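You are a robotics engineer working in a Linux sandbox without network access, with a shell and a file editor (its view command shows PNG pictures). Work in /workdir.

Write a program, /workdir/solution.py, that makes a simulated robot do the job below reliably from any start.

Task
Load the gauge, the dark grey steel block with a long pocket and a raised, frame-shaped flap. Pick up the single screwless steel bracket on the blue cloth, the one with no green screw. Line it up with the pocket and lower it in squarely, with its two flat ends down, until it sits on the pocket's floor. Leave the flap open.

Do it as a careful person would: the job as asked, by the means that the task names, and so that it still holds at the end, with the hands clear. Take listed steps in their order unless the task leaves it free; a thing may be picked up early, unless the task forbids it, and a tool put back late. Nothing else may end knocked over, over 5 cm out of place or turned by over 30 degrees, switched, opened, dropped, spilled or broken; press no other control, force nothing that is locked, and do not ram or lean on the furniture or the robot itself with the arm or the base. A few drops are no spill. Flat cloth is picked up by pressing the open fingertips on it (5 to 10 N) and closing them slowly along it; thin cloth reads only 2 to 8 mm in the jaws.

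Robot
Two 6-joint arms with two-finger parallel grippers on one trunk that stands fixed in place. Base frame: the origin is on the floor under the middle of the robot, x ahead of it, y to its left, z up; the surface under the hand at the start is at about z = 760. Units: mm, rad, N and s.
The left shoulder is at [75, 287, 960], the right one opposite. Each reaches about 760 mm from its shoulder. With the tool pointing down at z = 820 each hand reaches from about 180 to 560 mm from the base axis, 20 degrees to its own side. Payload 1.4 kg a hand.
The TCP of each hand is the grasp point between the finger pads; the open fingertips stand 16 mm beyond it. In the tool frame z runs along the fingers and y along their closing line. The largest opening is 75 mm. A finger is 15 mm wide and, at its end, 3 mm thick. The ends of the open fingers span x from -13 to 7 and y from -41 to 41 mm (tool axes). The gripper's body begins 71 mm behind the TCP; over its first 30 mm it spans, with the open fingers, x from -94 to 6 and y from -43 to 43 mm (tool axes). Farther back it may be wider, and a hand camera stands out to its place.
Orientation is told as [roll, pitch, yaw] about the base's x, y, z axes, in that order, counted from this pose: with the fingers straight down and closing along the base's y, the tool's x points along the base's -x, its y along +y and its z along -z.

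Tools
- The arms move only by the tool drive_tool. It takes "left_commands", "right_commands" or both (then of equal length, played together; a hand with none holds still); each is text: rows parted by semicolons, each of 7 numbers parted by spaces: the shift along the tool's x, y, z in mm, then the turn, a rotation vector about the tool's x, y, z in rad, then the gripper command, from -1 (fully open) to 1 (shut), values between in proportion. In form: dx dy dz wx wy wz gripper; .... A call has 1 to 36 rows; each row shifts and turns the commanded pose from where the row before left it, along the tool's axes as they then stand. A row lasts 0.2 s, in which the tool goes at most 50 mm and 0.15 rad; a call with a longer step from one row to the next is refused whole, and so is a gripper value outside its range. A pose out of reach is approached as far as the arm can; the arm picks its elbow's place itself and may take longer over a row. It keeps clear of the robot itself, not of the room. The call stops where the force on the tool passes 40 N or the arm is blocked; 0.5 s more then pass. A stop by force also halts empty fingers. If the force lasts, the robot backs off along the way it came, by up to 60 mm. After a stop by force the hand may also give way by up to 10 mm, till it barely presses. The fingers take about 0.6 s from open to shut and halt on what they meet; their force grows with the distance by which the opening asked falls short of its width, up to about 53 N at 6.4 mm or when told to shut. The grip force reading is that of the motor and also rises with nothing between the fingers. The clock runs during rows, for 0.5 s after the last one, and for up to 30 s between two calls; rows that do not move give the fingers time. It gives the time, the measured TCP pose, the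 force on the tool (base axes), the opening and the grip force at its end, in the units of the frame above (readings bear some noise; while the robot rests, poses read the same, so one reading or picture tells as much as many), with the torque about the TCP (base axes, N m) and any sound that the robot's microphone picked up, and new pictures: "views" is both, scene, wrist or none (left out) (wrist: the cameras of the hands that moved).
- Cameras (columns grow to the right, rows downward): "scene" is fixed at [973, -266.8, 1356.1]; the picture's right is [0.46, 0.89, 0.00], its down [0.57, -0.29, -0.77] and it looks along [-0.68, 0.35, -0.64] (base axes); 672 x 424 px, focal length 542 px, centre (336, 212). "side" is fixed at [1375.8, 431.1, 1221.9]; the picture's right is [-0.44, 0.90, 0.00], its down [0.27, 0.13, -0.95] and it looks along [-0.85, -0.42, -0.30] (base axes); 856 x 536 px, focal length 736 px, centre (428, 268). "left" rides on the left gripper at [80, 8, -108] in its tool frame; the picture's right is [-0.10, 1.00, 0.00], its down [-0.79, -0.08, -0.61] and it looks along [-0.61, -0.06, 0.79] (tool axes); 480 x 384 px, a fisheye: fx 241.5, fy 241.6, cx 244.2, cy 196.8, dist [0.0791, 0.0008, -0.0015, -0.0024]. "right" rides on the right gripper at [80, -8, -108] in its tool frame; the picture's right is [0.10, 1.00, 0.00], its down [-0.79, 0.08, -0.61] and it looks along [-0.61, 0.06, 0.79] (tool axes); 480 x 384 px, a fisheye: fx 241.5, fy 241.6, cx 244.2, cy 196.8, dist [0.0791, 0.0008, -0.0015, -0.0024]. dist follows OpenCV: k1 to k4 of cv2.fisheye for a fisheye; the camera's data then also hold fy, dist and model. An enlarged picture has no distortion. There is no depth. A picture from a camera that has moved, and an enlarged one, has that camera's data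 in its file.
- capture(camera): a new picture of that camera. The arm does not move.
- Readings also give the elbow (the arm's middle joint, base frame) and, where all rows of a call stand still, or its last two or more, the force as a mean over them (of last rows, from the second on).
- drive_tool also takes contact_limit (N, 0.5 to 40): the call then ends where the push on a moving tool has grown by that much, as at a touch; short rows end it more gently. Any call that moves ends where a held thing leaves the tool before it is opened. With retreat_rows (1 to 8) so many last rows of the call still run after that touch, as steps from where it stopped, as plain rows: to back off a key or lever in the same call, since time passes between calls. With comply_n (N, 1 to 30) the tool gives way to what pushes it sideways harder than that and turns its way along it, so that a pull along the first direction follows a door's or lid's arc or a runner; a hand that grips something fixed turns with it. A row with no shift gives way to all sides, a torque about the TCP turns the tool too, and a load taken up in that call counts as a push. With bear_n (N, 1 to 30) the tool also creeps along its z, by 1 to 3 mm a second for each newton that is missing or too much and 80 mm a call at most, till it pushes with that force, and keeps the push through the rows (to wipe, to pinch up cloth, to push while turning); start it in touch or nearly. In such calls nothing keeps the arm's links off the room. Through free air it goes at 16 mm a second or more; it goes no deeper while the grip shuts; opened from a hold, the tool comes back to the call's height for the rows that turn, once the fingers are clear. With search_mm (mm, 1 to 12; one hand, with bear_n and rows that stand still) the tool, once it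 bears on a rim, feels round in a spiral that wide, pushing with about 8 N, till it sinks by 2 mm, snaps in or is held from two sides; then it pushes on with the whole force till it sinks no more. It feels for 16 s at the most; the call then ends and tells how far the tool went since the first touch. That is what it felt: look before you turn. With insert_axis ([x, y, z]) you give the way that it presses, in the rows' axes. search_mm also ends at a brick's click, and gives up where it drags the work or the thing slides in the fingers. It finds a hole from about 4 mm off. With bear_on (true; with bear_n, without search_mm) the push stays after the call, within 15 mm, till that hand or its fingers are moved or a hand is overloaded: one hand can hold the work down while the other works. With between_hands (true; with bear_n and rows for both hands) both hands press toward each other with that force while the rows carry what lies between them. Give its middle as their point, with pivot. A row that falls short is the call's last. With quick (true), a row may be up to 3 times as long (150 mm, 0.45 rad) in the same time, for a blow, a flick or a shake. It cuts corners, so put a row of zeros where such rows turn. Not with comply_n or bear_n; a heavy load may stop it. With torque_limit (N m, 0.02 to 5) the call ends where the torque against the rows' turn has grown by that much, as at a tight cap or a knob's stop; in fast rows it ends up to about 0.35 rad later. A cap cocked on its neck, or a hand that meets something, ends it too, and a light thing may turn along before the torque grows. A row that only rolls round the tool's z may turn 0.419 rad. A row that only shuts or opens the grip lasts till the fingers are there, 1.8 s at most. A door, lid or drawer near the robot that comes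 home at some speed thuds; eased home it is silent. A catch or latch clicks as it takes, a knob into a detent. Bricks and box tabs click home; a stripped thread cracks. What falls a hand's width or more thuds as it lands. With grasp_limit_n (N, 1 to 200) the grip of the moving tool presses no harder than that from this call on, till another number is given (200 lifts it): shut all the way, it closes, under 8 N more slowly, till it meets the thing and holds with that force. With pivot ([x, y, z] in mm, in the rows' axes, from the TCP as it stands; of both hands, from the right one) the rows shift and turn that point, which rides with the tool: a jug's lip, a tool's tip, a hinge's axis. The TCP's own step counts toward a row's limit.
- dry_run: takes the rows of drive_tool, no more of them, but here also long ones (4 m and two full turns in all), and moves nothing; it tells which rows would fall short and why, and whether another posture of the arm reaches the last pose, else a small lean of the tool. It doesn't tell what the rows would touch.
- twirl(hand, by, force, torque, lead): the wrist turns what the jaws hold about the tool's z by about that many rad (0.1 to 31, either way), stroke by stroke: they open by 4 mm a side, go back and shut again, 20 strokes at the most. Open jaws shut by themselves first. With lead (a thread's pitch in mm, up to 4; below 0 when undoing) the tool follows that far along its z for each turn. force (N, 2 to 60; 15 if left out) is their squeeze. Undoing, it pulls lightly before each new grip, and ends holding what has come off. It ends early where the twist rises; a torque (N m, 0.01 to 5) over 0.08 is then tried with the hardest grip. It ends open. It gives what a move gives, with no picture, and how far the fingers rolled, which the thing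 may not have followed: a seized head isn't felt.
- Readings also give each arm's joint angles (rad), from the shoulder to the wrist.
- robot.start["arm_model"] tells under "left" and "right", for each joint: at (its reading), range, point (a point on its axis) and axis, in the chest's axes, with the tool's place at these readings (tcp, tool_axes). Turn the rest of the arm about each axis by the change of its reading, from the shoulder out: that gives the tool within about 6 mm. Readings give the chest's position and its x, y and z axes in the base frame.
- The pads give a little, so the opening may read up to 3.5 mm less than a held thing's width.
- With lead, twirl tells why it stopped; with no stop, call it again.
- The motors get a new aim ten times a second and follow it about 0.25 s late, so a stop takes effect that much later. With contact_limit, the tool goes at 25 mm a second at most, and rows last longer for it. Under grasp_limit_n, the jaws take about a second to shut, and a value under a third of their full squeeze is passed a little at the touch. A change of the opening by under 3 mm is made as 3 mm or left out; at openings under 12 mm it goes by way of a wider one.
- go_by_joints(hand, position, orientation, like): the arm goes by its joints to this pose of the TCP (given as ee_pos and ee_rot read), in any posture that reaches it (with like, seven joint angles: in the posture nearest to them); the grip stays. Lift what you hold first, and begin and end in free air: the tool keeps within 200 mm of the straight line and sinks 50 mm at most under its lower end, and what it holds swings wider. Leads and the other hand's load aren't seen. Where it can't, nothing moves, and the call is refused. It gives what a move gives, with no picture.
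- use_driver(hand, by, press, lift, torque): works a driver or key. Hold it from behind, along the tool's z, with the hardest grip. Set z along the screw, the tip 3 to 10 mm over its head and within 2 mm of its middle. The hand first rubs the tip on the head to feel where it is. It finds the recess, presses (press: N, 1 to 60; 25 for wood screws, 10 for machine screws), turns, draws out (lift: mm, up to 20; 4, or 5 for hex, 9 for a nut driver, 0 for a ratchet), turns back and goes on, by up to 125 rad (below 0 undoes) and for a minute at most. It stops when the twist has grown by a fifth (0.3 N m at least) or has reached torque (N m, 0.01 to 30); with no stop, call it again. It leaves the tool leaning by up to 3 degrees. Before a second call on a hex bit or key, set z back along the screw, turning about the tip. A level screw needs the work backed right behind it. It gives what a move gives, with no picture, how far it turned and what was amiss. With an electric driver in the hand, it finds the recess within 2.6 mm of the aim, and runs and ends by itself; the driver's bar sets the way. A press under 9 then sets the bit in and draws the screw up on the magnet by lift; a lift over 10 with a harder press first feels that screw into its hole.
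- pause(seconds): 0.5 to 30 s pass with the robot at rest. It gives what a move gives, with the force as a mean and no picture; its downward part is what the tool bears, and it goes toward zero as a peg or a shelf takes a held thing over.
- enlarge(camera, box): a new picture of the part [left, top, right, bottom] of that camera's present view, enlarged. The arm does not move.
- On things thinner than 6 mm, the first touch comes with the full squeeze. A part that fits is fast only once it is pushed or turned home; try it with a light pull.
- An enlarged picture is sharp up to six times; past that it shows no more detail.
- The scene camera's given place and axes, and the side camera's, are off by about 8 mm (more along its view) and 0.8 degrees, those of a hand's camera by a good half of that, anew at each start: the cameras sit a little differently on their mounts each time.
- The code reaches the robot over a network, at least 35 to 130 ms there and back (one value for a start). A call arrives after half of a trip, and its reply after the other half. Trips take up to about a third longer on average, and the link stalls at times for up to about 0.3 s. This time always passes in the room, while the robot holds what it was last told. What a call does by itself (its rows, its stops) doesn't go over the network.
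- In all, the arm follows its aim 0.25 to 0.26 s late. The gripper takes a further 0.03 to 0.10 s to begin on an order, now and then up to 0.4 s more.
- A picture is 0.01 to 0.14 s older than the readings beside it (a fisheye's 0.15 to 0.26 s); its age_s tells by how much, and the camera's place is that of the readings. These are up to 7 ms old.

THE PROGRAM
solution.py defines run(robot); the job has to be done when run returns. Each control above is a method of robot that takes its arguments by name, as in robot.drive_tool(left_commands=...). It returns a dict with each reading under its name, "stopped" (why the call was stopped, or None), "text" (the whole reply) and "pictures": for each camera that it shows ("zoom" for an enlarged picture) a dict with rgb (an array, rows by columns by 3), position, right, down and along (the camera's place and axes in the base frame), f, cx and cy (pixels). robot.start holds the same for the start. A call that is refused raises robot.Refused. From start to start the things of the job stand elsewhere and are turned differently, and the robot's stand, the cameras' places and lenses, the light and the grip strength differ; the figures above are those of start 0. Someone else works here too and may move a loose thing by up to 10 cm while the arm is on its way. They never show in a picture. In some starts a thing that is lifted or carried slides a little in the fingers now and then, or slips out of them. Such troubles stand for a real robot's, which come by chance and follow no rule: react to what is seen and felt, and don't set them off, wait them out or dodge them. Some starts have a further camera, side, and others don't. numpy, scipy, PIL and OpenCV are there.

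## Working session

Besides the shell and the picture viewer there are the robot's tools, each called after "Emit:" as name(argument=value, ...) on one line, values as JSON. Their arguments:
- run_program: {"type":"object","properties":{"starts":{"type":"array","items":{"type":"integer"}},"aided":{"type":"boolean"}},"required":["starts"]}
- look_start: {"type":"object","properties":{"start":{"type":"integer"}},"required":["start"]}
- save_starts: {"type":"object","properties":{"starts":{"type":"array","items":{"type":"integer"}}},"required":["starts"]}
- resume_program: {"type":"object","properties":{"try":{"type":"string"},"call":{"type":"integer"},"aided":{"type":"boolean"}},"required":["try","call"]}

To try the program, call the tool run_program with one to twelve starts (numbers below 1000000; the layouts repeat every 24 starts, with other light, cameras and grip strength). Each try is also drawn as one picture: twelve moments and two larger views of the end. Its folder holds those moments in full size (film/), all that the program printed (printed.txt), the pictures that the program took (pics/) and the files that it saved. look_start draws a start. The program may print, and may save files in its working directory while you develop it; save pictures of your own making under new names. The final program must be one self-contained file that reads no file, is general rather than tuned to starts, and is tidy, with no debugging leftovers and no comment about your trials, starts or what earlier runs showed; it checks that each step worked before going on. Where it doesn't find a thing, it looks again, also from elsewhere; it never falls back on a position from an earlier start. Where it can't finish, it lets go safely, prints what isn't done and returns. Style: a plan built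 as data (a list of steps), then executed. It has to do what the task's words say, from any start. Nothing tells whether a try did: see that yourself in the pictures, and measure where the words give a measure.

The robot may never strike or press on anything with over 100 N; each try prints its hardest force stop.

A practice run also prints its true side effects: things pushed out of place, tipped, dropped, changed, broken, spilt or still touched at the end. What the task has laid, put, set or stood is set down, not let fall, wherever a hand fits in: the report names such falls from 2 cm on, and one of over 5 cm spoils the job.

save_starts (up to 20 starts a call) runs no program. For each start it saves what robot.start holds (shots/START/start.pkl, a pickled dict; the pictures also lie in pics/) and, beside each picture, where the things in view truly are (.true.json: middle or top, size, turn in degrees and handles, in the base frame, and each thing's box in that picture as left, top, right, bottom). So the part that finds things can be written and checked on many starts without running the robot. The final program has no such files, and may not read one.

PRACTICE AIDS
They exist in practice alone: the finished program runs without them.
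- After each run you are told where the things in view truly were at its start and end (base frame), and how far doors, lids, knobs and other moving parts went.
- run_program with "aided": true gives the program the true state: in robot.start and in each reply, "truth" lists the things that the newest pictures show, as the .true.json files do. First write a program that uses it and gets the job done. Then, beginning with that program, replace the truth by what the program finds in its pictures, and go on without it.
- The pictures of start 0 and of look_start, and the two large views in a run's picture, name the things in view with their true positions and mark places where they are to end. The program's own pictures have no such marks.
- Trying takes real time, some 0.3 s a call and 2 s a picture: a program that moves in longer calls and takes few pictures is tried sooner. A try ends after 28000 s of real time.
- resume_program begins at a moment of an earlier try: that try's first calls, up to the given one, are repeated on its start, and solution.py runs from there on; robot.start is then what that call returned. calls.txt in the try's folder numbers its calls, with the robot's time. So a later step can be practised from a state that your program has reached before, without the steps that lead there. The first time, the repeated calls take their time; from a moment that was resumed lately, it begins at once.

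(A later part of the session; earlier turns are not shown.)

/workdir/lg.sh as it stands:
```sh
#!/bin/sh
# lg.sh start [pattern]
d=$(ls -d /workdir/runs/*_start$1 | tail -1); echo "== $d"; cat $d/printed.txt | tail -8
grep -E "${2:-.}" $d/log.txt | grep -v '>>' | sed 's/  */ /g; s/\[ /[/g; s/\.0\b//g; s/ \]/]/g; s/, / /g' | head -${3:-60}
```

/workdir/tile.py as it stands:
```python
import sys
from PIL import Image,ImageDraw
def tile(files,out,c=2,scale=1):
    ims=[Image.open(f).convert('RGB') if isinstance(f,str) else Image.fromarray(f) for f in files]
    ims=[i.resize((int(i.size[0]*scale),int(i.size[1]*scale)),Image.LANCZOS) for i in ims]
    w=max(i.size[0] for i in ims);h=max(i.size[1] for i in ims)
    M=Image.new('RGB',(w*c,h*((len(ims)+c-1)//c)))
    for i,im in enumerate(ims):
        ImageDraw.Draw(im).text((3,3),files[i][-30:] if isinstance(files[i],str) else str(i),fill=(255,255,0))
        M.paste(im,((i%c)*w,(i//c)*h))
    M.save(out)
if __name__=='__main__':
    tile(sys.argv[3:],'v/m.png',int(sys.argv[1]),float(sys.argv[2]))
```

```bash
cd /workdir && cat parts/p7_job.py
```

```text
# ----------------------------------------------------------------------------
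# What is known of the table
# ----------------------------------------------------------------------------

CARRY_HEIGHT = 32.0     # of the bracket's flat ends over the cloth
LOOK_HEIGHT = 115.0     # a hand that is raised by this much passes over the flap
PARKING = {"left": shift(280, 380, 1000) @ DOWN, "right": shift(280, -380, 1000) @ DOWN}
LOOKOUTS = [(side, as_tool([x, sign * y, 970, 0, -lean * DEG, -sign * heading * DEG]))
            for x, y, lean, heading in ((470, 130, 15, 20), (420, 30, 10, 35), (560, 170, 30, 15), (450, 300, 10, 0))
            for side, sign in (("right", -1), ("left", 1))]


class Job:
    """The two hands, and where the gauge and the bracket were last seen."""

    def __init__(self, robot):
        self.robot = robot
        self.hands = {side: Hand(robot, side) for side in PARKING}
        self.cameras = [name for name in ("scene", "side") if name in robot.start["pictures"]]
        self.gauge = self.bracket = None
        self.on_gauge = False       # the bracket was left on or in the gauge
        self.regrip = False         # the present hold would not seat it
        self.done = False

    def holder(self):
        return next((hand for hand in self.hands.values() if hand.load is not None), None)

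    def view(self, camera):
        return View(self.robot.capture(camera=camera)["pictures"][camera])

    def travel(self, hand, goal):
        tools = trace(hand.tool(), [], goal) if self.gauge is None else route(hand, goal, self.gauge)
        if tools is None:
            raise Setback(f"the {hand.side} hand has no free way")
        hand.move(tools, 25.0 if hand.load is None else 12.0)

    def park(self, but=None):
        for side, hand in self.hands.items():
            if hand is not but and hand.load is None and norm(gap(hand.tool(), PARKING[side])[:3]) > 40:
                self.travel(hand, PARKING[side])

    def find_from_afar(self, model):
        for camera in self.cameras:
            view = self.view(camera)
            fit = recognise(self.robot, camera, view, view.place, model, WORK_AREA)
            if fit:
                frame, eye = view.place @ fit.frame @ inv(model.rest), view.place[:3, 3]
                ray = frame[:3, 3] - eye
                return shift(*eye + ray * (TABLE_Z - eye[2]) / ray[2]) @ turn(z=yaw_of(frame)) @ model.rest
        return None

    def find_by_hand(self, hand, model):
        fit = recognise(self.robot, hand.side, self.view(hand.side), hand.camera(), model, WORK_AREA, hand.blockers())
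        return hand.anchor(fit.frame, model.rest) if fit else None

    def looks(self, model):
        """Looks for a thing from ever more places, and yields what each look finds."""
        yield self.find_from_afar(model)
        for hand in self.hands.values():
            yield self.find_by_hand(hand, model)
        self.park()
        yield self.find_from_afar(model)
        for side, lookout in LOOKOUTS:
            hand = self.hands[side]
            if self.holder() in (None, hand):
                self.park(but=hand)
                self.travel(hand, lookout)
                yield self.find_by_hand(hand, model)

    def find(self, model, name):
        for frame in self.looks(model):
            if frame is not None:
                return frame
        raise Setback(f"the {name} is nowhere to be seen")

    def survey(self):
        self.gauge = self.find(GAUGE, "gauge")
        if self.holder() is None:
            self.bracket = self.find(BRACKET, "screwless bracket")

    def sight_gauge(self, hand, margin):
        gauge = hand.sight(GAUGE, self.gauge, margin)
        if gauge is None:
            raise Setback("the gauge is not where it was")
        self.gauge = gauge

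    def measure(self, hand, expected):
        """The bracket's frame in the gauge's, both from one picture; expected is the same, roughly."""
        guess = inv(hand.camera()) @ self.gauge
        views = hand.close_view(guess, GAUGE.corners[GAUGE.corners[:, 2] < 10], 10)
        fingers = hand.blockers(False)
        blockers = fingers + [(BRACKET.solids, guess @ expected)]
        gauge = scattered_fit(GAUGE, guess, views, 3.0, blockers, trust=(8.0, 0.03))
        gauge = polished(GAUGE, gauge, views, blockers)
        if gauge.share < 0.65:
            raise Setback("the gauge is not where it was")
        self.gauge = hand.anchor(gauge.frame, GAUGE.rest)
        guess = gauge.frame @ expected if hand.load is None else inv(hand.mount) @ hand.load
        blockers = fingers + [(POCKET_WALLS + GAUGE.solids[1:], gauge.frame)]
        bracket = polished(BRACKET, Fit(guess), views, blockers, (1.0, 0.02))
        if bracket.share < 0.85:
            other = scattered_fit(BRACKET, guess, views, 3.0, blockers, on_cloth=False, trust=(5.0, 0.1))
            bracket = max(bracket, polished(BRACKET, other, views, blockers), key=lambda each: each.share)
        if bracket.share < 0.65:
            raise Setback("the bracket can't be made out over the gauge")
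        if hand.load is not None:
            hand.load = hand.mount @ bracket.frame
        return inv(gauge.frame) @ bracket.frame


# ----------------------------------------------------------------------------
# Entering the pocket
# ----------------------------------------------------------------------------

# The pocket is tighter than the arm is exact, so its walls do the last of the lining up. The
# bracket's place is told by six lengths (mm): its gap to the leading end wall, the gaps of its
# leading and trailing end to the leading side wall, the heights of these two corners over the
# rim, and how much higher its other side is. A stage steers toward aim until all are under done.
Stage = namedtuple("Stage", "aim done")
ANY = np.inf
STAGES = [
    Stage((2.3, 2.3, 2.6, 2.5, 5.8, 3.0), (3.6, 3.6, 4.2, 4.5, ANY, ANY)),          # hover
    Stage((2.3, 2.3, 2.6, -2.0, 1.3, 3.0), (ANY, ANY, ANY, -0.9, ANY, ANY)),        # first corner in
    Stage((-1.5, -1.5, -0.3, -2.0, 1.3, 3.0), (0.6, 0.7, ANY, -0.9, ANY, ANY)),     # up to both walls
    Stage((-1.0, -0.5, 0.7, -3.5, -2.5, 3.0), (ANY, ANY, ANY, -0.9, -0.9, ANY)),    # second corner in
    Stage((0.0, -0.7, -1.5, -3.5, -3.0, 2.5), (ANY, 0.8, 0.8, -0.9, -0.9, ANY)),    # along the wall
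    Stage((0.3, 0.0, 0.0, -8.0, -8.0, 0.0), (ANY, ANY, ANY, -5.0, -5.0, 1.0)),      # down to the floor
]


class Entry:
    """How a hand in a given hold enters the pocket: which way round, and which corner leads."""

    def __init__(self, arm, gauge, grip_frame, flip):
        self.flip = turn(z=np.pi * flip)
        outward = (gauge[:3, 3] - arm.points[0]) @ gauge[:3, :3]
        lengthwise = abs(grip_frame[0, 1]) > 0.7
        self.end = 1 if outward[0] > 0 else -1
        self.side = 1 if lengthwise else -1

    def lengths(self, bracket):
        bracket = bracket @ self.flip
        x, y = self.end * BRACKET_HALF[0], self.side * BRACKET_HALF[1]
        first, second, third = apply(bracket, [(x, y, 0), (-x, y, 0), (x, -y, 0)])
        return np.array([POCKET_HALF[0] - self.end * first[0], POCKET_HALF[1] - self.side * first[1],
                         POCKET_HALF[1] - self.side * second[1], first[2], second[2], third[2] - first[2]])

    def frame(self, lengths):
        """The bracket's frame in the gauge's that has these six lengths."""
        to_end, first_gap, second_gap, first_z, second_z, rise = lengths
        length, width = BRACKET_HALF
        corner = shift(self.end * (POCKET_HALF[0] - to_end), self.side * (POCKET_HALF[1] - first_gap), first_z)
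        attitude = (turn(z=self.end * self.side * (second_gap - first_gap) / (2 * length))
                    @ turn(y=self.end * (second_z - first_z) / (2 * length)) @ turn(-self.side * rise / (2 * width)))
        return corner @ attitude @ shift(-self.end * length, -self.side * width) @ self.flip


def is_seated(bracket):
    """Whether the bracket (in the gauge's frame) has both flat ends on the pocket's floor."""
    corners = apply(bracket, box((-50, 50), (-15, 15), (0,)))
    return norm(bracket[:2, 3]) < 2.5 and np.all(np.abs(corners[:, 2] + POCKET_DEPTH) < 2.0)


# ----------------------------------------------------------------------------
# The steps
# ----------------------------------------------------------------------------

def pick_up(job, hand, grip):
    job.park(but=hand)
    hand.opening = FULL_OPENING
    job.travel(hand, shift(z=LOOK_HEIGHT) @ job.bracket @ grip.frame)
    if not hand.calibrated:
        hand.calibrate()
    gauge = hand.sight(GAUGE, job.gauge, 35) if norm(gap(job.gauge, job.bracket)[:2]) < 230 else None
    job.gauge = job.gauge if gauge is None else gauge
    for height, margin in ((50, 40), (20, 15), (0, 12)):
        bracket = hand.sight(BRACKET, job.bracket, margin)
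        if bracket is None:
            raise Setback("the bracket is not where it was")
        turned = abs(wrapped(yaw_of(bracket) - yaw_of(job.bracket)))
        job.bracket = bracket
        if turned > 0.5 or pick_merits(hand, [grip], bracket, job.gauge, strict=False)[0] == -np.inf:
            raise Setback("the bracket needs another grip")
        goal = shift(z=height) @ bracket @ grip.frame
        hand.opening = grip.opening
        hand.move([shift(z=0.7 * (hand.tool() - goal)[2, 3]) @ goal, shift(z=2) @ goal], 10.0)
        hand.settle(goal, 1.2 + height / 20)

    load = hand.between_jaws(inv(hand.tool()) @ job.bracket)
    if load is None or norm((grip.frame @ load)[:3, 3]) > 8:
        raise Setback("the bracket is not between the fingers")
    hand.settle(hand.tool() @ load @ grip.frame)
    hand.grip = grip
    hand.set_opening(0.0, grasp_limit_n=grip.force)
    if not hand.holds():
        raise Setback("the fingers did not close on the bracket")
    hand.load = inv(grip.frame)
    lifted = shift(z=CARRY_HEIGHT) @ hand.tool()
    hand.move([lifted], 8.0)
    check_hold(hand)


def check_hold(hand):
    load = hand.between_jaws(hand.load) if hand.holds() else None
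    if load is None:
        raise Setback("the bracket has shifted in the fingers")
    hand.load = load


def set_down(job, hand, spot):
    job.travel(hand, shift(z=CARRY_HEIGHT) @ spot @ inv(hand.load))
    check_hold(hand)
    hand.move([shift(z=14) @ spot @ inv(hand.load)], 6.0)
    heights = [hand.read()[2, 3]]
    while len(heights) < 4 or heights[-4] - heights[-1] > 2.0 or (hand.tool() @ hand.load)[2, 3] > TABLE_Z + 10:
        if len(heights) > 16:
            raise Setback("the bracket did not come down on the cloth")
        hand.drive([shift(z=-3) @ hand.aim], 3.0)
        heights.append(hand.read()[2, 3])
    job.bracket = spot
    release(hand)
    hand.move([shift(z=LOOK_HEIGHT) @ hand.tool()], 10.0)


def release(hand):
    """Takes the strain off the arm, so that it doesn't spring aside, and opens the fingers."""
    hand.drive([hand.read()], 4.0)
    hand.load = None
    hand.set_opening(min(FULL_OPENING, hand.grip.width + 14))
    hand.grip = None


def line_up(job, hand, entry):
    """Brings the bracket over the pocket, from the side that is free of the flap."""
    height = CARRY_HEIGHT - RIM_HEIGHT
    waits = np.array([job.gauge @ shift(x, -60, height + 5) @ entry.flip @ inv(hand.load) for x in (0, -40, 40)])
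    job.travel(hand, waits[np.argmax(np.minimum(hand.arm.ease(waits), 0.15))])
    check_hold(hand)
    job.sight_gauge(hand, 35)
    hand.move([job.gauge @ shift(0, -20, height) @ entry.flip @ inv(hand.load)], 8.0)
    hand.feel_play()
    job.sight_gauge(hand, 12)


def lower_in(job, hand, entry):
    for _ in range(5):
        hand.move([job.gauge @ shift(0, -3, 8) @ entry.frame(STAGES[0].aim) @ inv(hand.load)], 4.0)
        if feel_way_in(job, hand, entry):
            return
        hand.drive([hand.read(), shift(z=16) @ hand.read()], 4.0)
    job.regrip = True
    raise Setback("the bracket would not enter the pocket")


def feel_way_in(job, hand, entry):
    """Steers the bracket through the stages by sight; false if it sticks or jumps out again."""
    stage, rounds = 0, 0
    while rounds < (12 if stage == 0 else 7):
        bracket = job.measure(hand, inv(job.gauge) @ hand.tool() @ hand.load)
        lengths = entry.lengths(bracket)
        reached = max((k + 1 for k, each in enumerate(STAGES) if np.all(lengths < each.done)), default=0)
        if reached == len(STAGES):
            return True
        over_rim = lengths[:2].min() < (0.9 if lengths[3] > 0.8 else -0.2)
        if stage > 1 and lengths[3] > 0 or over_rim and abs(lengths[3]) < 0.5:
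            return False
        if reached > stage and (reached > 1 or not over_rim):
            stage, rounds = reached, 0
        aim = STAGES[0 if stage == 1 and over_rim else stage].aim
        change = aim - lengths
        change[3:5] -= min(0.0, change[3:5].mean() + 4.0)
        goal = job.gauge @ entry.frame(lengths + 0.85 * change) @ inv(hand.load)
        hand.creep(gap(hand.tool(), goal))
        rounds += 1
    return False


def let_go(job, hand):
    job.bracket, job.on_gauge = hand.tool() @ hand.load, True
    release(hand)
    tool, away = hand.tool(), -job.gauge[:3, 1]
    hand.move([shift(z=22) @ tool, shift(*12 * away + [0, 0, 50]) @ tool], 5.0)


def inspect(job, hand):
    bracket = job.measure(hand, inv(job.gauge) @ job.bracket)
    job.bracket = job.gauge @ bracket
    if not is_seated(bracket):
        raise Setback("the bracket does not sit on the pocket's floor")
    job.done = True


def withdraw(job, hand):
    hand.move([shift(z=LOOK_HEIGHT) @ hand.tool()], 15.0)
    job.park()


# ----------------------------------------------------------------------------
# The plan
# ----------------------------------------------------------------------------

Step = namedtuple("Step", "words action arguments")


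def ease_merit(ease, least):
    return np.where(ease > least, np.log(np.clip(ease, 0.01, 0.3) / 0.3), -np.inf)


def pick_merits(hand, grips, brackets, gauge, strict=True):
    """How well the hand can take the bracket (one frame, or one for each grip) by each grip."""
    tools = brackets @ np.array([grip.frame for grip in grips])
    ease = np.minimum(hand.arm.ease(tools), hand.arm.ease(shift(z=LOOK_HEIGHT) @ tools) + 0.05)
    merits = ease_merit(ease, 0.06 if strict else 0.02) - [grip.cost for grip in grips]
    openings = np.array([grip.opening for grip in grips])
    for opening in set(openings):
        index = np.flatnonzero(np.isfinite(merits) & (openings == opening))
        room = np.min([clearance(shift(z=z) @ tools[index], opening, gauge) for z in (0, 30, 60)], axis=0)
        merits[index] += np.where(room > (5 if strict else 3), np.minimum(room - 20, 0) / 10, -np.inf)
    return merits


def best_entry(hand, grip_frame, width, gauge):
    """The merit of seating the bracket in this hold, and the better way round to do it."""
    options = []
    for flip in (0, 1):
        entry = Entry(hand.arm, gauge, grip_frame, flip)
        brackets = np.array([shift(z=-POCKET_DEPTH) @ entry.flip, entry.frame(STAGES[0].aim),
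                             shift(0, -20, 25) @ entry.flip])
        tools = gauge @ brackets @ grip_frame
        room = clearance(tools, min(FULL_OPENING, width + 14), gauge).min()
        behind_flap = (brackets[0] @ grip_frame @ hand.mount)[1, 3] > 30
        merit = ease_merit(hand.arm.ease(tools).min(), 0.04) + min(room - 5, 0) / 5
        options.append((-np.inf if room < 1 or behind_flap else merit, entry))
    return max(options, key=lambda option: option[0])


def free_spots(job):
    """Frames on bare cloth, away from the gauge, where the bracket could be set down."""
    view, cell = job.view("scene"), 5.0
    xs, ys = (np.arange(low, high, cell) for low, high in WORK_AREA)
    x, y = np.meshgrid(xs, ys)
    taken = table_map(view, view.place, xs, ys)
    taken[np.hypot(x - job.bracket[0, 3], y - job.bracket[1, 3]) < 90] = 0
    taken = cv2.blur(taken, (33, 33), borderType=cv2.BORDER_REPLICATE)
    apart = np.hypot(x - job.gauge[0, 3], y - job.gauge[1, 3])
    spots, costs = [], []
    for row, column in product(range(0, len(ys), 8), range(0, len(xs), 8)):
        if 180 < apart[row, column] < 380 and 370 < xs[column] < 600:
            for yaw in np.arange(0, 360, 20) * DEG:
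                spots.append(shift(xs[column], ys[row], TABLE_Z) @ turn(z=yaw))
                way = gap(job.bracket, spots[-1])
                costs.append(30 * taken[row, column] + (apart[row, column] + norm(way[:2])) / 800 + abs(way[5]) / 20)
    return np.array(spots), np.array(costs)


def make_plan(job):
    """The steps from the present state on; the bracket changes hands or grips on the cloth if need be."""
    holder = job.holder()
    if holder:
        job.bracket = holder.tool() @ holder.load
        holds = [(0.0, holder, holder.grip._replace(frame=inv(holder.load)))]
    else:
        holds = [(merit, hand, grip) for hand in job.hands.values()
                 for merit, grip in zip(pick_merits(hand, GRIPS, job.bracket, job.gauge), GRIPS) if merit > -np.inf]
    seatings = []
    for hand, grip in product(job.hands.values(), SEATING_GRIPS):
        merit, entry = best_entry(hand, grip.frame, grip.width, job.gauge)
        seatings.append((merit - grip.cost - 1.2, hand, grip, entry, True))
    for pick_merit, hand, grip in holds:
        if grip.cost < 0.75 and not job.regrip:
            merit, entry = best_entry(hand, grip.frame, grip.width, job.gauge)
            seatings.append((merit + pick_merit, hand, grip, entry, False))
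    merit, hand, grip, entry, relayed = max(seatings, key=lambda seating: seating[0])
    if not holds or merit == -np.inf:
        raise Setback(f"the {'pocket' if holds else 'bracket'} is out of reach")

    plan = []
    if relayed:
        _, giver, first_grip = max(holds, key=lambda hold: hold[0])
        spots, costs = free_spots(job)
        merits = sum(pick_merits(who, [how] * len(spots), spots, job.gauge)
                     for who, how in ((giver, first_grip), (hand, grip))) - costs
        if merits.max() == -np.inf:
            raise Setback("there is no room to change the grip")
        if not holder:
            plan.append(Step("pick up the bracket", pick_up, (giver, first_grip)))
        plan.append(Step("set it down for a better grip", set_down, (giver, spots[merits.argmax()])))
    if relayed or not holder:
        plan.append(Step("pick up the bracket", pick_up, (hand, grip)))
    job.regrip = False
    return plan + [Step("line it up with the pocket", line_up, (hand, entry)),
                   Step("lower it to the pocket's floor", lower_in, (hand, entry)),
                   Step("let go of it", let_go, (hand,)),
                   Step("see that it sits", inspect, (hand,)),
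                   Step("take the hands clear", withdraw, (hand,))]


def recover(job):
    """Brings the hands back into free air after a setback."""
    for hand in job.hands.values():
        if hand.grip is not None and not hand.holds():
            hand.load = None
            release(hand)
        lowest = TABLE_Z + (LOOK_HEIGHT + 25 if hand.load is None else CARRY_HEIGHT + 20)
        rise = lowest - hand.tool()[2, 3]
        if rise > 5:
            hand.move([hand.tool(), shift(z=rise) @ hand.tool()], 8.0)


def run(robot):
    job = Job(robot)
    trouble = None
    for _ in range(4):
        doing = "find the gauge and the bracket"
        try:
            if trouble:
                recover(job)
            job.survey()
            for doing, action, arguments in make_plan(job):
                action(job, *arguments)
            return
        except (Setback, robot.Refused) as error:
            trouble = f"could not {doing}: {error}"
            print(trouble)
```

```bash
cd /workdir && cat parts/dev1.py parts/dev2.py; cat lib2.py t11.py ov.py; ls runs | tail -8; ls runs/$(ls runs | tail -1)
```

```text
# ---- development hooks
import pickle,time,os,traceback
np.set_printoptions(suppress=True,precision=2,linewidth=200)
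LOGF=open('log.txt','w')
def log(*a): print(*a,file=LOGF,flush=True)
def six(T): return np.r_[T[:3,3],Rotation.from_matrix(T[:3,:3]).as_euler('xyz')/DEG]
def deg6(s): return np.r_[s[:3],s[3:]/DEG]
PICS={}
class Spy:
    def __init__(s,robot): s.r=robot;s.start=robot.start;s.n=0;s.truth={};s.note(robot.start);s.f=open('replies.txt','w')
    def note(s,r):
        for t in r.get('truth') or []: s.truth[t['name'].split()[0]]=t
    def __getattr__(s,k):
        def f(**kw):
            s.n+=1;r=getattr(s.r,k)(**kw);s.note(r)
            for p in r.get('pictures',{}).values(): p['n']=s.n;PICS[s.n]=p
            print('##',s.n,k,{a:str(b)[:80] for a,b in kw.items()},'\n',r['text'],file=s.f,flush=True)
            return r
        return f
    def B(s): b=s.truth['screwless'];return shift(*b['centre'][:2],760)@turn(z=b['yaw']*DEG)
    def G(s): p=s.truth['pocket'];return shift(*p['top'][:2],775)@turn(z=p['yaw']*DEG)
FITS={}
_fit=fit_model
def fit_model(model,guess,views,reaches,blockers=(),*a,**k):
    f=_fit(model,guess,views,reaches,blockers,*a,**k)
    P=edge_points(model,f.frame)[0][visible_edges(model,f.frame,blockers)]
    for v in views: FITS.setdefault(v.lens.get('n',0),{})['B' if model is BRACKET else 'G' if model is GAUGE else 'F']=(v.project(P),f.share,f.frame,[b[1] for b in blockers])
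    return f
def dump(): pickle.dump((FITS,PICS),open('fits.pkl','wb'))
def _wrap(name,post=None):
    f=globals()[name]
    def g(*a,**k):
        t=time.process_time();log(R.n,'>>',name)
        r=f(*a,**k)
        if post: post(r,*a)
        log(R.n,'<<',name,'cpu %.1f'%(time.process_time()-t),truth());return r
    globals()[name]=g
def truth():
    b=R.truth.get('screwless')
    return (b['centre'],b['yaw'],b['tilt'],b['foot_top_z']) if b else ''
def desc(a):
    if isinstance(a,Hand): return a.side
    if isinstance(a,Grip): return 'grip w%.0f %s cost %.2f'%(a.width,deg6(as_vector(a.frame)).round(),a.cost)
    if isinstance(a,Entry): return 'entry %d %d'%(a.end,a.side)
    if isinstance(a,np.ndarray): return str(six(a).round())
    return str(a)
_wrap('make_plan',lambda r,job:[log('   ',s.words,[desc(a) for a in s.arguments]) for s in r[:-4]]+[log('    G',six(job.gauge),'B',six(job.bracket))])
for _n in('pick_up','set_down','line_up','lower_in','feel_way_in','let_go','inspect','recover'): _wrap(_n)
def _wm(cls,name,post):
    f=getattr(cls,name)
    def g(*a,**k):
        r=f(*a,**k);post(r,*a);return r
    setattr(cls,name,g)
def sh(): return ' '.join('%s%.2f'%(k,v[1]) for k,v in FITS.get(R.n,{}).items())
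_wm(Hand,'sight',lambda r,h,m,*a:log(R.n,'sight',h.side,sh(),None if r is None else six(r),'bias',deg6(h.bias)[2:5]))
_wm(Hand,'between_jaws',lambda r,h,e:log(R.n,'jaws',sh(),None if r is None else six(inv(e)@r),h.value('gripper_width')))
_wm(Hand,'calibrate',lambda r,h:log(R.n,'cal',sh(),six(h.mount)))
_wm(Hand,'feel_play',lambda r,h:log(R.n,'play',np.array(h.play)*1e3))
_wm(Job,'find_from_afar',lambda r,j,m:log(R.n,'afar',sh(),None if r is None else six(r)))
_wm(Job,'find_by_hand',lambda r,j,h,m:log(R.n,'byhand',h.side,sh(),None if r is None else six(r)))
LAST={}
def _m(r,j,h,e):
    LAST['t']='F %s'%(j.gauge[:3,:3].T@h.value('force')).round(1)
    if h.load is None: log(R.n,'measure',sh(),six(r))
_wm(Job,'measure',_m)
_wm(Entry,'lengths',lambda r,e,b:log(R.n,' L',sh(),r.round(1),max((k+1 for k,s in enumerate(STAGES) if np.all(r<s.done)),default=0),LAST.get('t'),truth()[3] if truth() else ''))
_run=run
def run(robot):
    global R
    R=Spy(robot);R.Refused=robot.Refused
    try: _run(R)
    finally: dump()
import pickle,sys,json,glob,time
for f in sorted(x[15:-3] for x in glob.glob('/workdir/parts/p[0-9]*.py')): exec(open(f'/workdir/parts/{f}.py').read())
from tile import tile
np.set_printoptions(suppress=True,precision=3,linewidth=200)
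def draw(view,items,s=1):
    im=cv2.resize(view.rgb.astype(np.uint8),None,fx=s,fy=s,interpolation=cv2.INTER_CUBIC)
    for k,(m,F,bl) in enumerate(items):
        P=edge_points(m,F)[0][visible_edges(m,F,bl)]
        for u in (view.project(P)+.5)*s-.5: cv2.circle(im,tuple(int(round(x*16)) for x in np.clip(u,-999,9999)),12,[(255,0,0),(0,255,0),(255,255,0)][k],-1,cv2.LINE_AA,4)
    return im
def load(s):
    T={}
    for f in glob.glob(f'/workdir/shots/{s}/pics/*.true.json'):
        for t in json.load(open(f))['things']: T[t['name']]=t
    d=pickle.load(open(f'/workdir/shots/{s}/start.pkl','rb'))
    b=T['screwless steel bracket'];p=T['pocket of the gauge']
    return d,shift(*b['centre'][:2],760)@turn(z=b['yaw']*DEG),shift(*p['top'][:2],775)@turn(z=p['yaw']*DEG)
from lib2 import *
class Rb:
    def __init__(s,d): s.start=d
    def capture(s,camera): return s.start
def desc(a):
    if isinstance(a,Hand): return a.side[0]
    if isinstance(a,Grip): return 'w%.0f %s c%.2f'%(a.width,(as_vector(a.frame)*[1,1,1,57.3,57.3,57.3]).round()[[0,3,4,5]].astype(int),a.cost)
    if isinstance(a,Entry): return 'e%d %d'%(a.end,a.side)
    return str(np.r_[a[:2,3],yaw_of(a)/DEG].round().astype(int))
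for s in range(24):
    d,B,G=load(s);j=Job(Rb(d));j.gauge=G;j.bracket=B;t=time.time()
    try: p=make_plan(j)
    except Setback as e: print(s,e);continue
    o=[]
    for st in p[:-4]:
        h=st.arguments[0];o.append(' '.join(map(desc,st.arguments)))
        if st.action is pick_up:
            g=st.arguments[1];o[-1]+=' ease %.2f'%h.arm.ease(B@g.frame)[0];T=shift(z=32)@B@g.frame;h.tool=lambda T=T:T;h.load=inv(g.frame);h.opening=0;h.value=lambda n,g=g:g.width
        else:
            if st.action is set_down: B=st.arguments[1];goal=shift(z=32)@B@g.frame
            else:
                e=st.arguments[1];w=np.array([G@shift(x,-60,22)@e.flip@g.frame for x in(0,-40,40)]);goal=w[np.argmax(np.minimum(h.arm.ease(w),.15))]
                o[-1]+=' ease %.2f %.2f room %.1f'%(h.arm.ease(G@e.frame(STAGES[0].aim)@g.frame)[0],h.arm.ease(goal)[0],clearance(G@shift(z=-6)@e.flip@g.frame,min(75,g.width+14),G)[0])
            r=route(h,goal,G);o[-1]+=' NOROUTE' if r is None else ' n%d z%.0f'%(len(r),r[:,2,3].max())
    print(s,'%.1fs'%(time.time()-t),' | '.join(o))
import sys,pickle,glob,cv2,numpy as np
from PIL import Image
from tile import tile
d=sys.argv[1];F,P=pickle.load(open(d+'/fits.pkl','rb'));s=float(sys.argv[2]);ims=[]
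ns=[int(x) for x in sys.argv[3:]] or sorted(F)
if len(ns)==2 and ns[1]<0: ns=[n for n in range(ns[0],-ns[1]+1) if n in P]
for n in ns:
    if n not in P: continue
    im=P[n]['rgb'];k=s*480/im.shape[1]
    im=cv2.resize(im,None,fx=k,fy=k,interpolation=cv2.INTER_CUBIC if k>1 else cv2.INTER_AREA);t=str(n)
    for nm,x in F.get(n,{}).items():
        for u in (x[0]+.5)*k-.5: cv2.circle(im,tuple(int(round(a*16)) for a in np.clip(u,-999,9999)),8,dict(B=(255,0,0),G=(0,255,0),F=(255,255,0))[nm],-1,cv2.LINE_AA,4)
        t+=' %s%.2f'%(nm,x[1])
    cv2.putText(im,t,(25,14),0,.5,(255,255,0));ims.append(im)
tile(ims,'v/m.png',min(len(ims),int(1950/(480*s))))
009_start13
010_start1
010_start13
010_start8
011_start5
012_start1
012_start15
012_start18
calls.txt
film
film.png
fits.pkl
log.txt
pics
printed.txt
replies.txt
solution.py
```

```bash
cd /workdir && ./lg.sh 18 ' L' 90
```

```text
== /workdir/runs/012_start18
could not lower it to the pocket's floor: the left hand is at the end of its reach
could not lower it to the pocket's floor: the bracket would not enter the pocket
could not lower it to the pocket's floor: the bracket would not enter the pocket
could not lower it to the pocket's floor: the bracket would not enter the pocket
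32 L G0.91 B0.96 [3.5 -2.3 -2. 16. 18.9 2.5] 0 F [-7. -1.6 -0.9] [792 818]
34 L G0.91 B0.98 [1.9 1.3 1.6 12.7 15.9 2.9] 0 F [-2.8 -1. 1.3] [788 815]
36 L G0.92 B0.96 [1.1 1.6 1.9 11.2 14.2 3.] 0 F [-0.1 -1. 1.5] [787 813]
38 L G0.91 B0.96 [3.9 1. 1.9 2.3 6.5 2.9] 0 F [-6.2 -0.8 -0.2] [778 806]
40 L G0.90 B0.95 [2.3 2.8 3.5 3.1 6.9 3.2] 1 F [-1. -0.3 -1.9] [779 806]
42 L G0.91 B0.97 [0.3 3.3 3.8 3.5 6.4 3.2] 1 F [5.3 1.4 0.9] [779 806]
44 L G0.88 B0.96 [3.8 2.5 2.9 0.3 3.8 3.1] 0 F [6.9 1.8 -0.5] [776 803]
46 L G0.87 B0.96 [3.9 1.7 1.9 -2.5 0.5 2.9] 2 F [-5.3 -1.9 -0.4] [773 800]
48 L G0.90 B0.96 [0.8 2.5 2.6 -1.7 1.7 2.9] 2 F [-10.4 -2.2 0.2] [773 800]
50 L G0.89 B0.95 [0.8 2.4 2.7 -2.3 1.3 3.] 2 F [-7. -0.8 0.5] [773 801]
52 L G0.89 B0.96 [0.8 2.1 2.4 -1.8 1.5 3.] 2 F [-7.6 -0.6 0.7] [773 801]
54 L G0.90 B0.96 [0.8 1.5 2.2 -1.9 1.7 3.3] 2 F [-9.6 -0.8 1.6] [772 801]
56 L G0.92 B0.96 [0.8 1.4 2.1 -1.7 2.3 3.3] 2 F [-8.1 0.4 1.6] [772 802]
58 L G0.91 B0.95 [0.8 1.4 1.9 -1.7 2.8 3.3] 2 F [-8.9 -0.4 1.3] [772 802]
62 L G0.90 B0.96 [5.4 -2.6 -1.2 1.4 5.5 3.3] 0 F [5.4 1.4 -0.6] [776 805]
64 L G0.90 B0.95 [2.2 -3.2 -2.3 1.1 4.5 3.2] 1 F [-8.5 -1.6 0.8] [776 804]
66 L G0.92 B0.96 [2.9 0.7 1. 0.7 3.6 3.2] 1 F [-4.9 -1.9 1.3] [775 803]
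68 L G0.91 B0.97 [2.7 2.4 2.8 -2.5 1.5 3.] 2 F [-6.5 -2.2 0.7] [773 801]
70 L G0.91 B0.98 [1.2 1.5 2.1 -2.6 1.3 2.9] 2 F [-6.9 -2.2 0.8] [773 800]
72 L G0.91 B0.96 [0.9 1.6 2.1 -2.2 1.1 2.9] 2 F [-3.6 0.3 1.5] [773 800]
74 L G0.91 B0.96 [0.8 1.7 2.2 -1.5 1.6 2.9] 2 F [-9.3 -1.3 0.2] [773 801]
76 L G0.91 B0.97 [0.7 1.7 2.2 -1.4 1.7 3.3] 2 F [-8.6 -1.7 2.7] [773 801]
78 L G0.97 B0.98 [0.7 1.8 2.1 -1.3 3. 3.3] 2 F [-8.4 -1.1 2.6] [773 803]
80 L G0.93 B0.97 [1.3 1.5 2.5 -3.6 -0.1 3.7] 2 F [1.7 1.7 3.] [772 799]
84 L G0.93 B0.94 [4.8 -4.1 -3.2 0.6 4.2 2.9] 0 F [6. 1.3 -0.4] [776 803]
86 L G0.95 B0.94 [2.5 -3.8 -2.9 5.4 8.3 2.9] 0 F [0.1 -0.8 1.1] [781 807]
88 L G0.95 B0.95 [2.9 1.5 1.9 1.1 4.6 3.] 1 F [-1.7 -0.9 0.2] [777 804]
90 L G0.96 B0.96 [0.6 2.1 2.5 1.5 4.1 3.] 1 F [-0.2 -1.1 1.5] [777 803]
92 L G0.94 B0.96 [2.5 1.9 2.4 -2.3 0.6 2.9] 2 F [8.6 0.8 1.7] [773 800]
94 L G0.96 B0.96 [1.2 2.3 2.7 -2.4 1.2 2.9] 2 F [-7.2 -1.1 0.1] [773 800]
96 L G0.97 B0.96 [1.1 2.3 3.1 -2.4 1.9 2.9] 2 F [-5.5 -0.9 0.8] [773 801]
98 L G0.99 B0.96 [-4. -0.2 1. 8.1 9. 2.8] 0 F [0.1 0.4 -1.8] [784 808]
101 L G0.99 B0.95 [3.2 -2. -1.4 7.5 11.4 2.8] 0 F [-1.2 -0. -0.4] [783 810]
103 L G0.97 B0.97 [3.3 -1.4 -0.9 3.8 7.2 2.9] 1 F [5.6 1.4 -0.4] [779 806]
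105 L G0.95 B0.95 [1.8 0.2 0.9 7. 9.9 3.1] 0 F [-5.3 -1.4 0.3] [783 809]
107 L G0.97 B0.96 [2.1 3. 3.4 5.8 8.8 3.1] 0 F [-7.2 -1. -0.2] [781 808]
109 L G0.98 B0.96 [0.8 3.4 3.7 5.1 7.6 3.1] 0 F [3.8 0.2 1.3] [780 807]
111 L G0.99 B0.95 [4. 2.6 3. -1.6 2.4 3.] 2 F [-6.1 -1.5 -0.4] [774 802]
113 L G0.99 B0.96 [1. 3. 3.5 -2.5 0.9 3.1] 2 F [1.7 0. 1.8] [773 800]
115 L G0.99 B0.95 [0.8 1.7 2. -1.1 1.7 3.] 2 F [-12. -2.2 -1.2] [774 801]
117 L G0.99 B0.94 [0.8 1.2 1.5 -1.1 2.6 3.] 2 F [-10. -0.9 -0.2] [773 802]
119 L G0.96 B0.96 [0.9 0.7 1.1 -1.8 2.3 3.1] 2 F [-3. 0.5 0.9] [773 802]
121 L G0.99 B0.94 [1. 0.2 0.7 -5.5 -1.6 2.9] 5 F [1.8 1.7 1.2] [770 797]
123 L G0.96 B0.94 [0.7 0.1 0.1 -1.8 -2. 1.1] 5 F [8.6 2.6 -1.4] [773 795]
125 L G0.96 B0.92 [-14.2 -5.9 -4. 11.5 5.8 -0.3] 0 F [-4.7 -1.2 0.1] [781 808]
128 L G0.92 B0.95 [6. -2. -1.1 7.4 11.1 2.4] 0 F [4.3 1.3 -0.5] [783 810]
130 L G0.95 B0.95 [0.4 1.8 2. 12.6 15.1 3.1] 0 F [-4.9 -0.4 0.8] [788 814]
132 L G0.93 B0.98 [2. 1.3 1.6 4.9 8.2 3.] 0 F [2.1 1.2 1.1] [780 807]
134 L G0.95 B0.95 [-1. 2.3 2.8 16.4 17.6 3.3] 0 F [-8.3 -2. -2.1] [792 817]
136 L G0.96 B0.95 [-0.9 2.3 2.7 18.7 20.1 3.2] 0 F [2.7 0.4 0.3] [794 819]
138 L G0.97 B0.95 [0. 1.8 2.3 18.9 21.4 3.1] 0 F [-0. 0.3 1.1] [794 821]
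140 L G0.97 B0.95 [-1.9 1.5 2.1 34.4 33.7 3.2] 0 F [1.1 -0.2 0.2] [810 833]
189 L G0.90 B0.93 [-0.6 7.3 7. 14.6 17.4 2.5] 0 F [0.1 -4.2 -0.3] [790 816]
191 L G0.89 B0.94 [2.2 2.8 3.2 11.6 14.7 2.9] 0 F [0.8 -4.7 1.8] [787 813]
193 L G0.87 B0.89 [2.4 4.3 4.5 7.4 10.5 3.1] 0 F [-1. -4.6 1.2] [783 810]
195 L G0.87 B0.91 [2.5 4.8 5. 1.8 5. 3.6] 0 F [0.6 -3.8 0.1] [777 805]
197 L G0.87 B0.91 [2.6 -1.3 -1. 5. 8. 2.3] 0 F [0.1 1.4 -0.9] [780 807]
199 L G0.88 B0.89 [2.9 -0. 0.4 4. 7.4 2.6] 1 F [0.8 -4.3 0.2] [779 806]
201 L G0.89 B0.89 [3.3 2.4 3.1 2.4 6.2 3.2] 1 F [0.4 -4.3 1.] [778 806]
203 L G0.84 B0.89 [3.2 0.9 1.5 1.2 4.8 2.6] 1 F [0.6 -1. 0.3] [776 804]
205 L G0.85 B0.91 [3.2 2.2 2.6 0.8 4.4 2.9] 1 F [-0.9 -2.3 0.] [776 803]
207 L G0.90 B0.90 [2. 4.1 4.2 -1.3 1.5 3.] 2 F [-1. 2.4 0.1] [774 801]
209 L G0.90 B0.93 [1.5 1. 1.4 -2.6 0.9 3.1] 2 F [-0.8 -5.3 1.8] [772 800]
211 L G0.90 B0.92 [0.4 1.1 1.9 -3.7 0.7 3.4] 2 F [-0.4 -5.7 0.7] [771 800]
213 L G0.87 B0.92 [0.4 1.4 2.6 -2.8 1.5 3.6] 2 F [-1. 0.9 -0.] [772 801]
215 L G0.89 B0.93 [0.6 1.3 2.6 -3.3 0.7 3.3] 2 F [-0.4 2.7 0.7] [772 800]
217 L G0.89 B0.93 [0.6 1.2 2.7 -3.4 0.7 3.3] 2 F [-2.4 -1.9 -0.8] [772 800]
219 L G0.90 B0.91 [0.6 1.2 2.8 -3.4 0.8 3.3] 2 F [-1.1 -1.4 -0.7] [772 800]
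223 L G0.87 B0.91 [-2.1 6.1 6.6 3.5 6.7 4.] 0 F [0.3 4.8 -1.] [779 807]
225 L G0.88 B0.90 [-0.2 3.8 4. 3.6 6.4 3.1] 0 F [0.6 4.4 -1.5] [779 806]
227 L G0.84 B0.88 [2.1 3.2 2.9 3.6 6.2 2.5] 1 F [0.3 -0.3 1.2] [779 805]
229 L G0.85 B0.91 [3.1 3.8 3.9 -0.8 2.2 2.9] 0 F [-0.8 -4. 0.4] [774 801]
231 L G0.88 B0.91 [3.1 2.3 2.4 -1.4 1.6 2.9] 2 F [-0.3 -4. 0.1] [773 801]
233 L G0.88 B0.91 [2.4 1.5 2.4 -2.3 1.3 3.3] 2 F [-0.7 -5.2 0.4] [772 801]
235 L G0.88 B0.91 [0.4 1.5 2.3 -3.3 1. 3.6] 2 F [-0.5 -1.2 1.5] [771 801]
237 L G0.86 B0.94 [0.6 1.1 2.6 -4.1 0.5 3.6] 2 F [-1.2 2.9 -0.6] [771 800]
239 L G0.89 B0.93 [0.7 1. 2.4 -4.1 0.5 3.4] 2 F [-1.3 3.8 0.1] [771 800]
241 L G0.92 B0.93 [0.7 0.8 2.6 -4.1 0.5 3.2] 2 F [0.4 1. -0.4] [771 800]
243 L G0.89 B0.91 [0.7 1. 2.9 -3.8 0.5 3.2] 2 F [-0.8 -2.2 -1.] [771 800]
247 L G0.89 B0.90 [-2.4 5.6 5. 6.5 8.9 3.7] 0 F [1.5 4. -0.9] [782 809]
249 L G0.89 B0.89 [0.1 3.3 3.1 3.8 6.5 3.2] 1 F [0.4 1.3 1.2] [779 806]
251 L G0.84 B0.92 [1.5 4.2 4. 1.4 4. 2.7] 0 F [0.5 0. 1.3] [776 803]
253 L G0.85 B0.90 [3.2 5.1 5.2 0.4 3.8 3.] 0 F [0.7 -5.6 0.7] [775 803]
255 L G0.89 B0.89 [3.1 1.8 2.3 1.4 5.2 3.4] 1 F [1.1 -4.2 -0.2] [777 805]
257 L G0.87 B0.90 [2.8 -0.5 0.1 2.7 6.1 2.7] 1 F [-0.3 0.7 2.3] [778 805]
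259 L G0.87 B0.90 [3. 1.1 1.7 1. 4.5 2.8] 1 F [-0.5 0.2 1.2] [776 804]
261 L G0.86 B0.91 [3. 1.6 2.3 0. 3.5 2.8] 1 F [-0.3 -0.6 1.7] [775 802]
263 L G0.89 B0.91 [2.5 2.8 3.6 -2.1 1. 2.8] 2 F [-0.3 -6.4 1.2] [773 800]
265 L G0.88 B0.94 [1.8 1.3 1.8 -2.6 0.9 3.1] 2 F [-1.2 -4.7 1.] [772 800]
267 L G0.88 B0.94 [1.2 1.1 2. -3.4 0.8 3.3] 2 F [-1.6 -4.3 1.] [772 801]
```

```bash
cd /workdir && grep -n "search_mm\|bear_n\|comply" parts/x*.py runs/*/calls.txt | cut -c1-220 | head -20; ls runs; cat parts/x3.py
```

```text
003_start5
003_start6
004_start3
005_start13
005_start23
006_start0
006_start1
006_start11
006_start14
006_start20
006_start9
007_start16
008_start15
008_start16
009_start13
010_start1
010_start13
010_start8
011_start5
012_start1
012_start15
012_start18
def grip(kind,lean,side=0,depth=8):
    R=turn(x=side*DEG)@turn(z=0 if kind=='A' else np.pi/2)@DOWN@turn(y=-lean*DEG)
    tips=apply(R,[[6,0,16],[-5.5,0,16]])
    if kind=='L': return shift(*(-tips.mean(0)[:2]),6-tips[:,2].min())@R
    return shift(0,0,19.8)@R@shift(z=depth-16)
def run(robot):
    robot=Spy(robot)
    try: go(robot)
    finally: dump()
def go(robot):
    h=Hand(robot,'right');o=Hand(robot,'left');o.move([shift(280,380,1000)@DOWN])
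    log('cal',h.calibrate(),six(h.mount))
    B=robot.B();G=robot.G()
    kind,lean=('A',15) if B[0,3]<380 else ('L',40)
    best=None
    for f in (0,1):
        for k in (0,1):
            g=shift(-14 if kind=='A' else 0)@turn(z=f*np.pi)@grip(kind,lean)
            S=G@shift(z=-6)@turn(z=k*np.pi)
            e=h.arm.ease(np.array([B@g,S@g])).min();c=clearance(S@g,20 if kind=='A' else 75,G)[0]
            if c>2 and (best is None or e>best[0]): best=(e,g,k)
    _,g,k=best
    h.opening=30 if kind=='A' else 75
    h.move([shift(z=120)@B@g,shift(z=60)@B@g],rest=2)
    for up in(22,0):
        fit=h.sight(BRACKET,B,np.eye(4));B=h.anchor(fit.frame,np.eye(4))
        log(robot.n,'sight',round(fit.share,2),six(B),'bias',deg6(h.bias))
        h.move([shift(z=up+3)@B@g],8);h.settle(shift(z=up)@B@g)
    def inhand(tag,guess,**kw):
        v=h.close_view(inv(h.mount)@guess,BRACKET.corners,8)
        f=scattered_fit(BRACKET,inv(h.mount)@guess,v,4,h.blockers(False),trust=(5,.5),**kw)
        f=fit_model(BRACKET,f.frame,v,(1,.7,.5),h.blockers(False),**kw)
        L=h.mount@f.frame
        log(robot.n,tag,round(f.share,2),f.count,six(g@L),'w',h.value('gripper_width'),h.value('grip_force'))
        return L
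    h.set_opening(0,grasp_limit_n=200)
    h.move([shift(z=25)@B@g],8)
    h.load=inhand('up',inv(g))
    flip=turn(z=k*np.pi)
    h.move([shift(z=125)@B@g,shift(z=109)@G@flip@inv(h.load)],rest=2)
    for up in (50,20,10):
        fit=h.sight(GAUGE,G,shift(z=15));G=h.anchor(fit.frame,shift(z=15))
        log(robot.n,'G',round(fit.share,2),fit.count,six(G),'bias',deg6(h.bias))
        T=G@shift(0,-2,up)@flip@inv(h.load)
        h.move([shift(z=3)@T],8);h.settle(T,1.5)
    S={'G':G}
    def look(tag):
        guess=inv(h.camera())@S['G']
        v=h.close_view(guess,GAUGE.corners[GAUGE.corners[:,2]<10],8)
        fg=fit_model(GAUGE,guess,v,(4,3,2,1.5,1,.7,.5),h.blockers())
        fb=fit_model(BRACKET,inv(h.mount)@h.load,v,(2,1.5,1,.7,.5),h.blockers(False),on_cloth=False,trust=(2,.05))
        S['G']=h.anchor(fg.frame,shift(z=15));h.load=h.mount@fb.frame
        rel=inv(fg.frame)@fb.frame@flip
        log(robot.n,tag.ljust(8),'G%.2f B%.2f'%(fg.share,fb.share),six(rel),'slip',six(g@h.load),'F',G[:3,:3].T@h.value('force'),robot.truth['screwless']['foot_top_z'])
        return rel
    def P(x,y,z,r,p,w): return shift(x,y,z)@turn(z=w*DEG)@turn(y=p*DEG)@turn(x=r*DEG)
    e=1 if (inv(G)@h.camera())[0,3]>0 else -1   # low end
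    start=P(-4*e,4,7,6,2*e,-1*e)
    for i in range(2):
        h.settle(S['G']@start@flip@inv(h.load));rel=look('hover')
    base=h.aim@h.load@flip@inv(rel);tool=flip@inv(h.load)
    for tag,p in (('down',P(-4*e,4,1,6,2*e,-e)),('down',P(-4*e,4,-4,6,2*e,-e)),('down',P(-4*e,4,-8,6,2*e,-e)),('slide',P(0,0,-8,6,2*e,-e)),('slide',P(4*e,-4,-8,6,2*e,-e)),('slide',P(8*e,-8,-9,6,2*e,-e)),('slide',P(12*e,-12,-10,5,1*e,-e)),
                  ('flat',P(12*e,-12,-13,2,0,0)),('flat',P(10*e,-10,-16,-1,-e,e)),('relax',P(0,0,-14,0,0,0)),('relax',P(0,0,-6,0,0,0))):
        r=h.drive([base@p@tool],2,rest=1)
        if r: log(r)
        rel=look(tag)
    h.set_opening(22 if kind=='A' else 75);look('open')
    h.move([shift(z=20)@h.tool(),shift(z=100)@G@shift(y=-15)@inv(G)@h.tool()],8)
```

```bash
cd /workdir && ./lg.sh 15 ' L|play|measure' 40; grep -A22 '^## 121 ' runs/012_start18/replies.txt | cut -c1-250 | head -60
```

```text
== /workdir/runs/012_start15
could not pick up the bracket: the bracket is not where it was
could not line it up with the pocket: the gauge is not where it was
could not line it up with the pocket: the gauge is not where it was
48 play [-23.01 8.13]
51 L G0.92 B0.98 [0.1 3.1 4.2 17.9 20.1 2.8] 0 F [-0.2 0.6 1.6] [794 819]
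53 L G0.94 B0.97 [1.2 5.2 5.4 11.8 15. 3.1] 0 F [-2.1 -4. 0.8] [788 814]
55 L G0.95 B0.96 [1.7 5.4 5.3 7.1 10.5 3.3] 0 F [-0.7 -5.1 0.] [783 810]
57 L G0.94 B0.97 [0.5 0.1 0. 6.3 9.1 2.8] 0 F [-3.2 -6.3 1.] [782 808]
59 L G0.94 B0.97 [1.7 0.5 0.7 4.2 7.5 2.8] 1 F [-0.3 -3. 1.] [780 807]
61 L G0.92 B0.96 [2.7 2.7 3. 0.8 4.5 2.9] 1 F [0.3 -0.4 2.4] [777 804]
63 L G0.92 B0.97 [4. 2.6 3. -0.3 3.3 3.] 0 F [-0.3 -2. -0.1] [776 803]
65 L G0.94 B0.96 [4.3 3.5 3.7 -2.8 0.7 3.1] 2 F [-1.3 -4.9 1.] [773 801]
67 L G0.94 B0.96 [3.1 0.6 1.2 -3.8 0.2 3.4] 2 F [-3.2 -6.4 0.8] [772 800]
69 L G0.93 B0.96 [2.6 0.6 1.2 -4. 0.1 3.5] 2 F [-3. -4.5 1.5] [772 800]
71 L G0.95 B0.95 [0.7 0.5 1.9 -4.7 0. 3.3] 2 F [-0.1 0.5 -1.1] [771 800]
73 L G0.94 B0.96 [0.7 0.4 2. -4.7 -0. 3.2] 2 F [1. 2.5 -1.2] [771 800]
75 L G0.94 B0.96 [0.7 0.5 1.9 -4.6 0. 3.2] 2 F [1.6 5.1 -1.2] [771 800]
77 L G0.93 B0.96 [0.6 0.5 1.9 -4.5 -0. 3.2] 2 F [0.2 2.9 -2.1] [771 800]
81 L G0.94 B0.95 [2.2 6.1 6.9 4.3 8.1 3.4] 0 F [2.6 5.9 -0.6] [780 808]
83 L G0.91 B0.97 [0.4 5.9 6. 0.4 3.1 3.2] 0 F [-1.2 -4.2 0.5] [776 803]
85 L G0.95 B0.97 [0.7 5.6 5.2 0.7 4. 3.2] 0 F [-0.9 -5.7 0.7] [777 804]
87 L G0.95 B0.97 [-0. 1.9 1.3 4.4 7.2 2.8] 1 F [-2.4 -6.4 -0.] [780 807]
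89 L G0.95 B0.97 [2.6 0.9 1. 4.3 7.1 2.9] 1 F [-1.1 -4.4 -0.2] [780 807]
91 L G0.94 B0.96 [4. 0.1 0.8 2.9 6.4 2.8] 0 F [0.2 0.6 1.7] [779 806]
93 L G0.92 B0.95 [4.8 2.4 3. -0.2 3.7 3.1] 0 F [-1.1 -3.5 -0.3] [776 803]
95 L G0.91 B0.96 [3.4 1.6 1.9 -0.3 3. 2.9] 1 F [-0.5 -0.8 0.8] [775 802]
97 L G0.90 B0.96 [3.3 1.4 1.8 -0.3 2.9 2.9] 1 F [-0.3 -0.2 1.8] [775 802]
99 L G0.93 B0.96 [3.5 2.4 2.8 -2.4 0.8 3.] 2 F [0.3 -0.1 0.8] [773 800]
101 L G0.92 B0.96 [0.6 0.5 1.8 -4.4 -0.6 3.2] 3 F [-4. -5.6 0.8] [772 799]
103 L G0.92 B0.95 [0.6 0.5 1.8 -4.4 -1. 3.2] 4 F [-0.2 1.4 -1.7] [772 799]
105 L G0.93 B0.96 [0.1 0.4 0.8 -3.4 -1.9 2.7] 5 F [1. 4.2 -1.9] [773 797]
107 L G0.94 B0.98 [0.2 0.4 0.9 -3.3 -4.2 0.5] 4 F [2.7 8.5 -1.8] [772 794]
109 L G0.91 B0.99 [0.2 1. 0.8 -4.6 -5.8 0.2] 4 F [1. 2.7 0.1] [770 792]
111 L G0.91 B0.99 [0.2 0.7 0.8 -5.3 -5.8 -0.1] 6 F [-0.6 -0.9 2.4] [770 791]
115 measure G0.94 B0.96 [0.09 -0.28 -5.74 -0.6 -0.07 -179.93]
## 121 enlarge {'camera': 'left', 'box': '[149, 57, 311, 250]'} 
 2.22 times; it has an f, cx and cy of its own
## 122 drive_tool {'left_commands': '-1.384830 0.571568 -2.287136 0.008522 -0.010775 -0.002817 1.000000; -1.410996 0.'} 
 clock: 122.5
left_ee_pos: [449.5, -57.9, 803.2]
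left_ee_rot: [-0.014, -0.225, -0.971]
left_force: [7.0, -5.6, -1.4]
left_wrist_torque: [0.1, -0.04, 0.06]
left_gripper_width: 10.4
left_grip_force: 54.7
left_joint angles: [0.742, 1.21, 0.0, 0.625, 1.091, 1.506, -0.223]
left_elbow: [257.0, 120.1, 1053.1]
right_ee_pos: [281.3, -378.0, 999.6]
right_ee_rot: [-0.005, -0.002, -0.002]
right_force: [0.8, -0.4, -0.9]
right_wrist_torque: [-0.03, -0.04, -0.04]
right_gripper_width: 75.0
right_grip_force: 0.0
right_joint angles: [-0.283, 0.016, 0.0, 1.731, 1.391, 1.576, -0.281]
right_elbow: [83.1, -306.9, 1224.1]
left joints allow a turn about the tool's z of: [1.745, -2.269]
chest position: [-0.1, -0.0, 960.0]
chest axes: [[1.0, 0.0, 0.0], [0.0, 1.0, 0.0], [0.0, 0.0, 1.0]]
```

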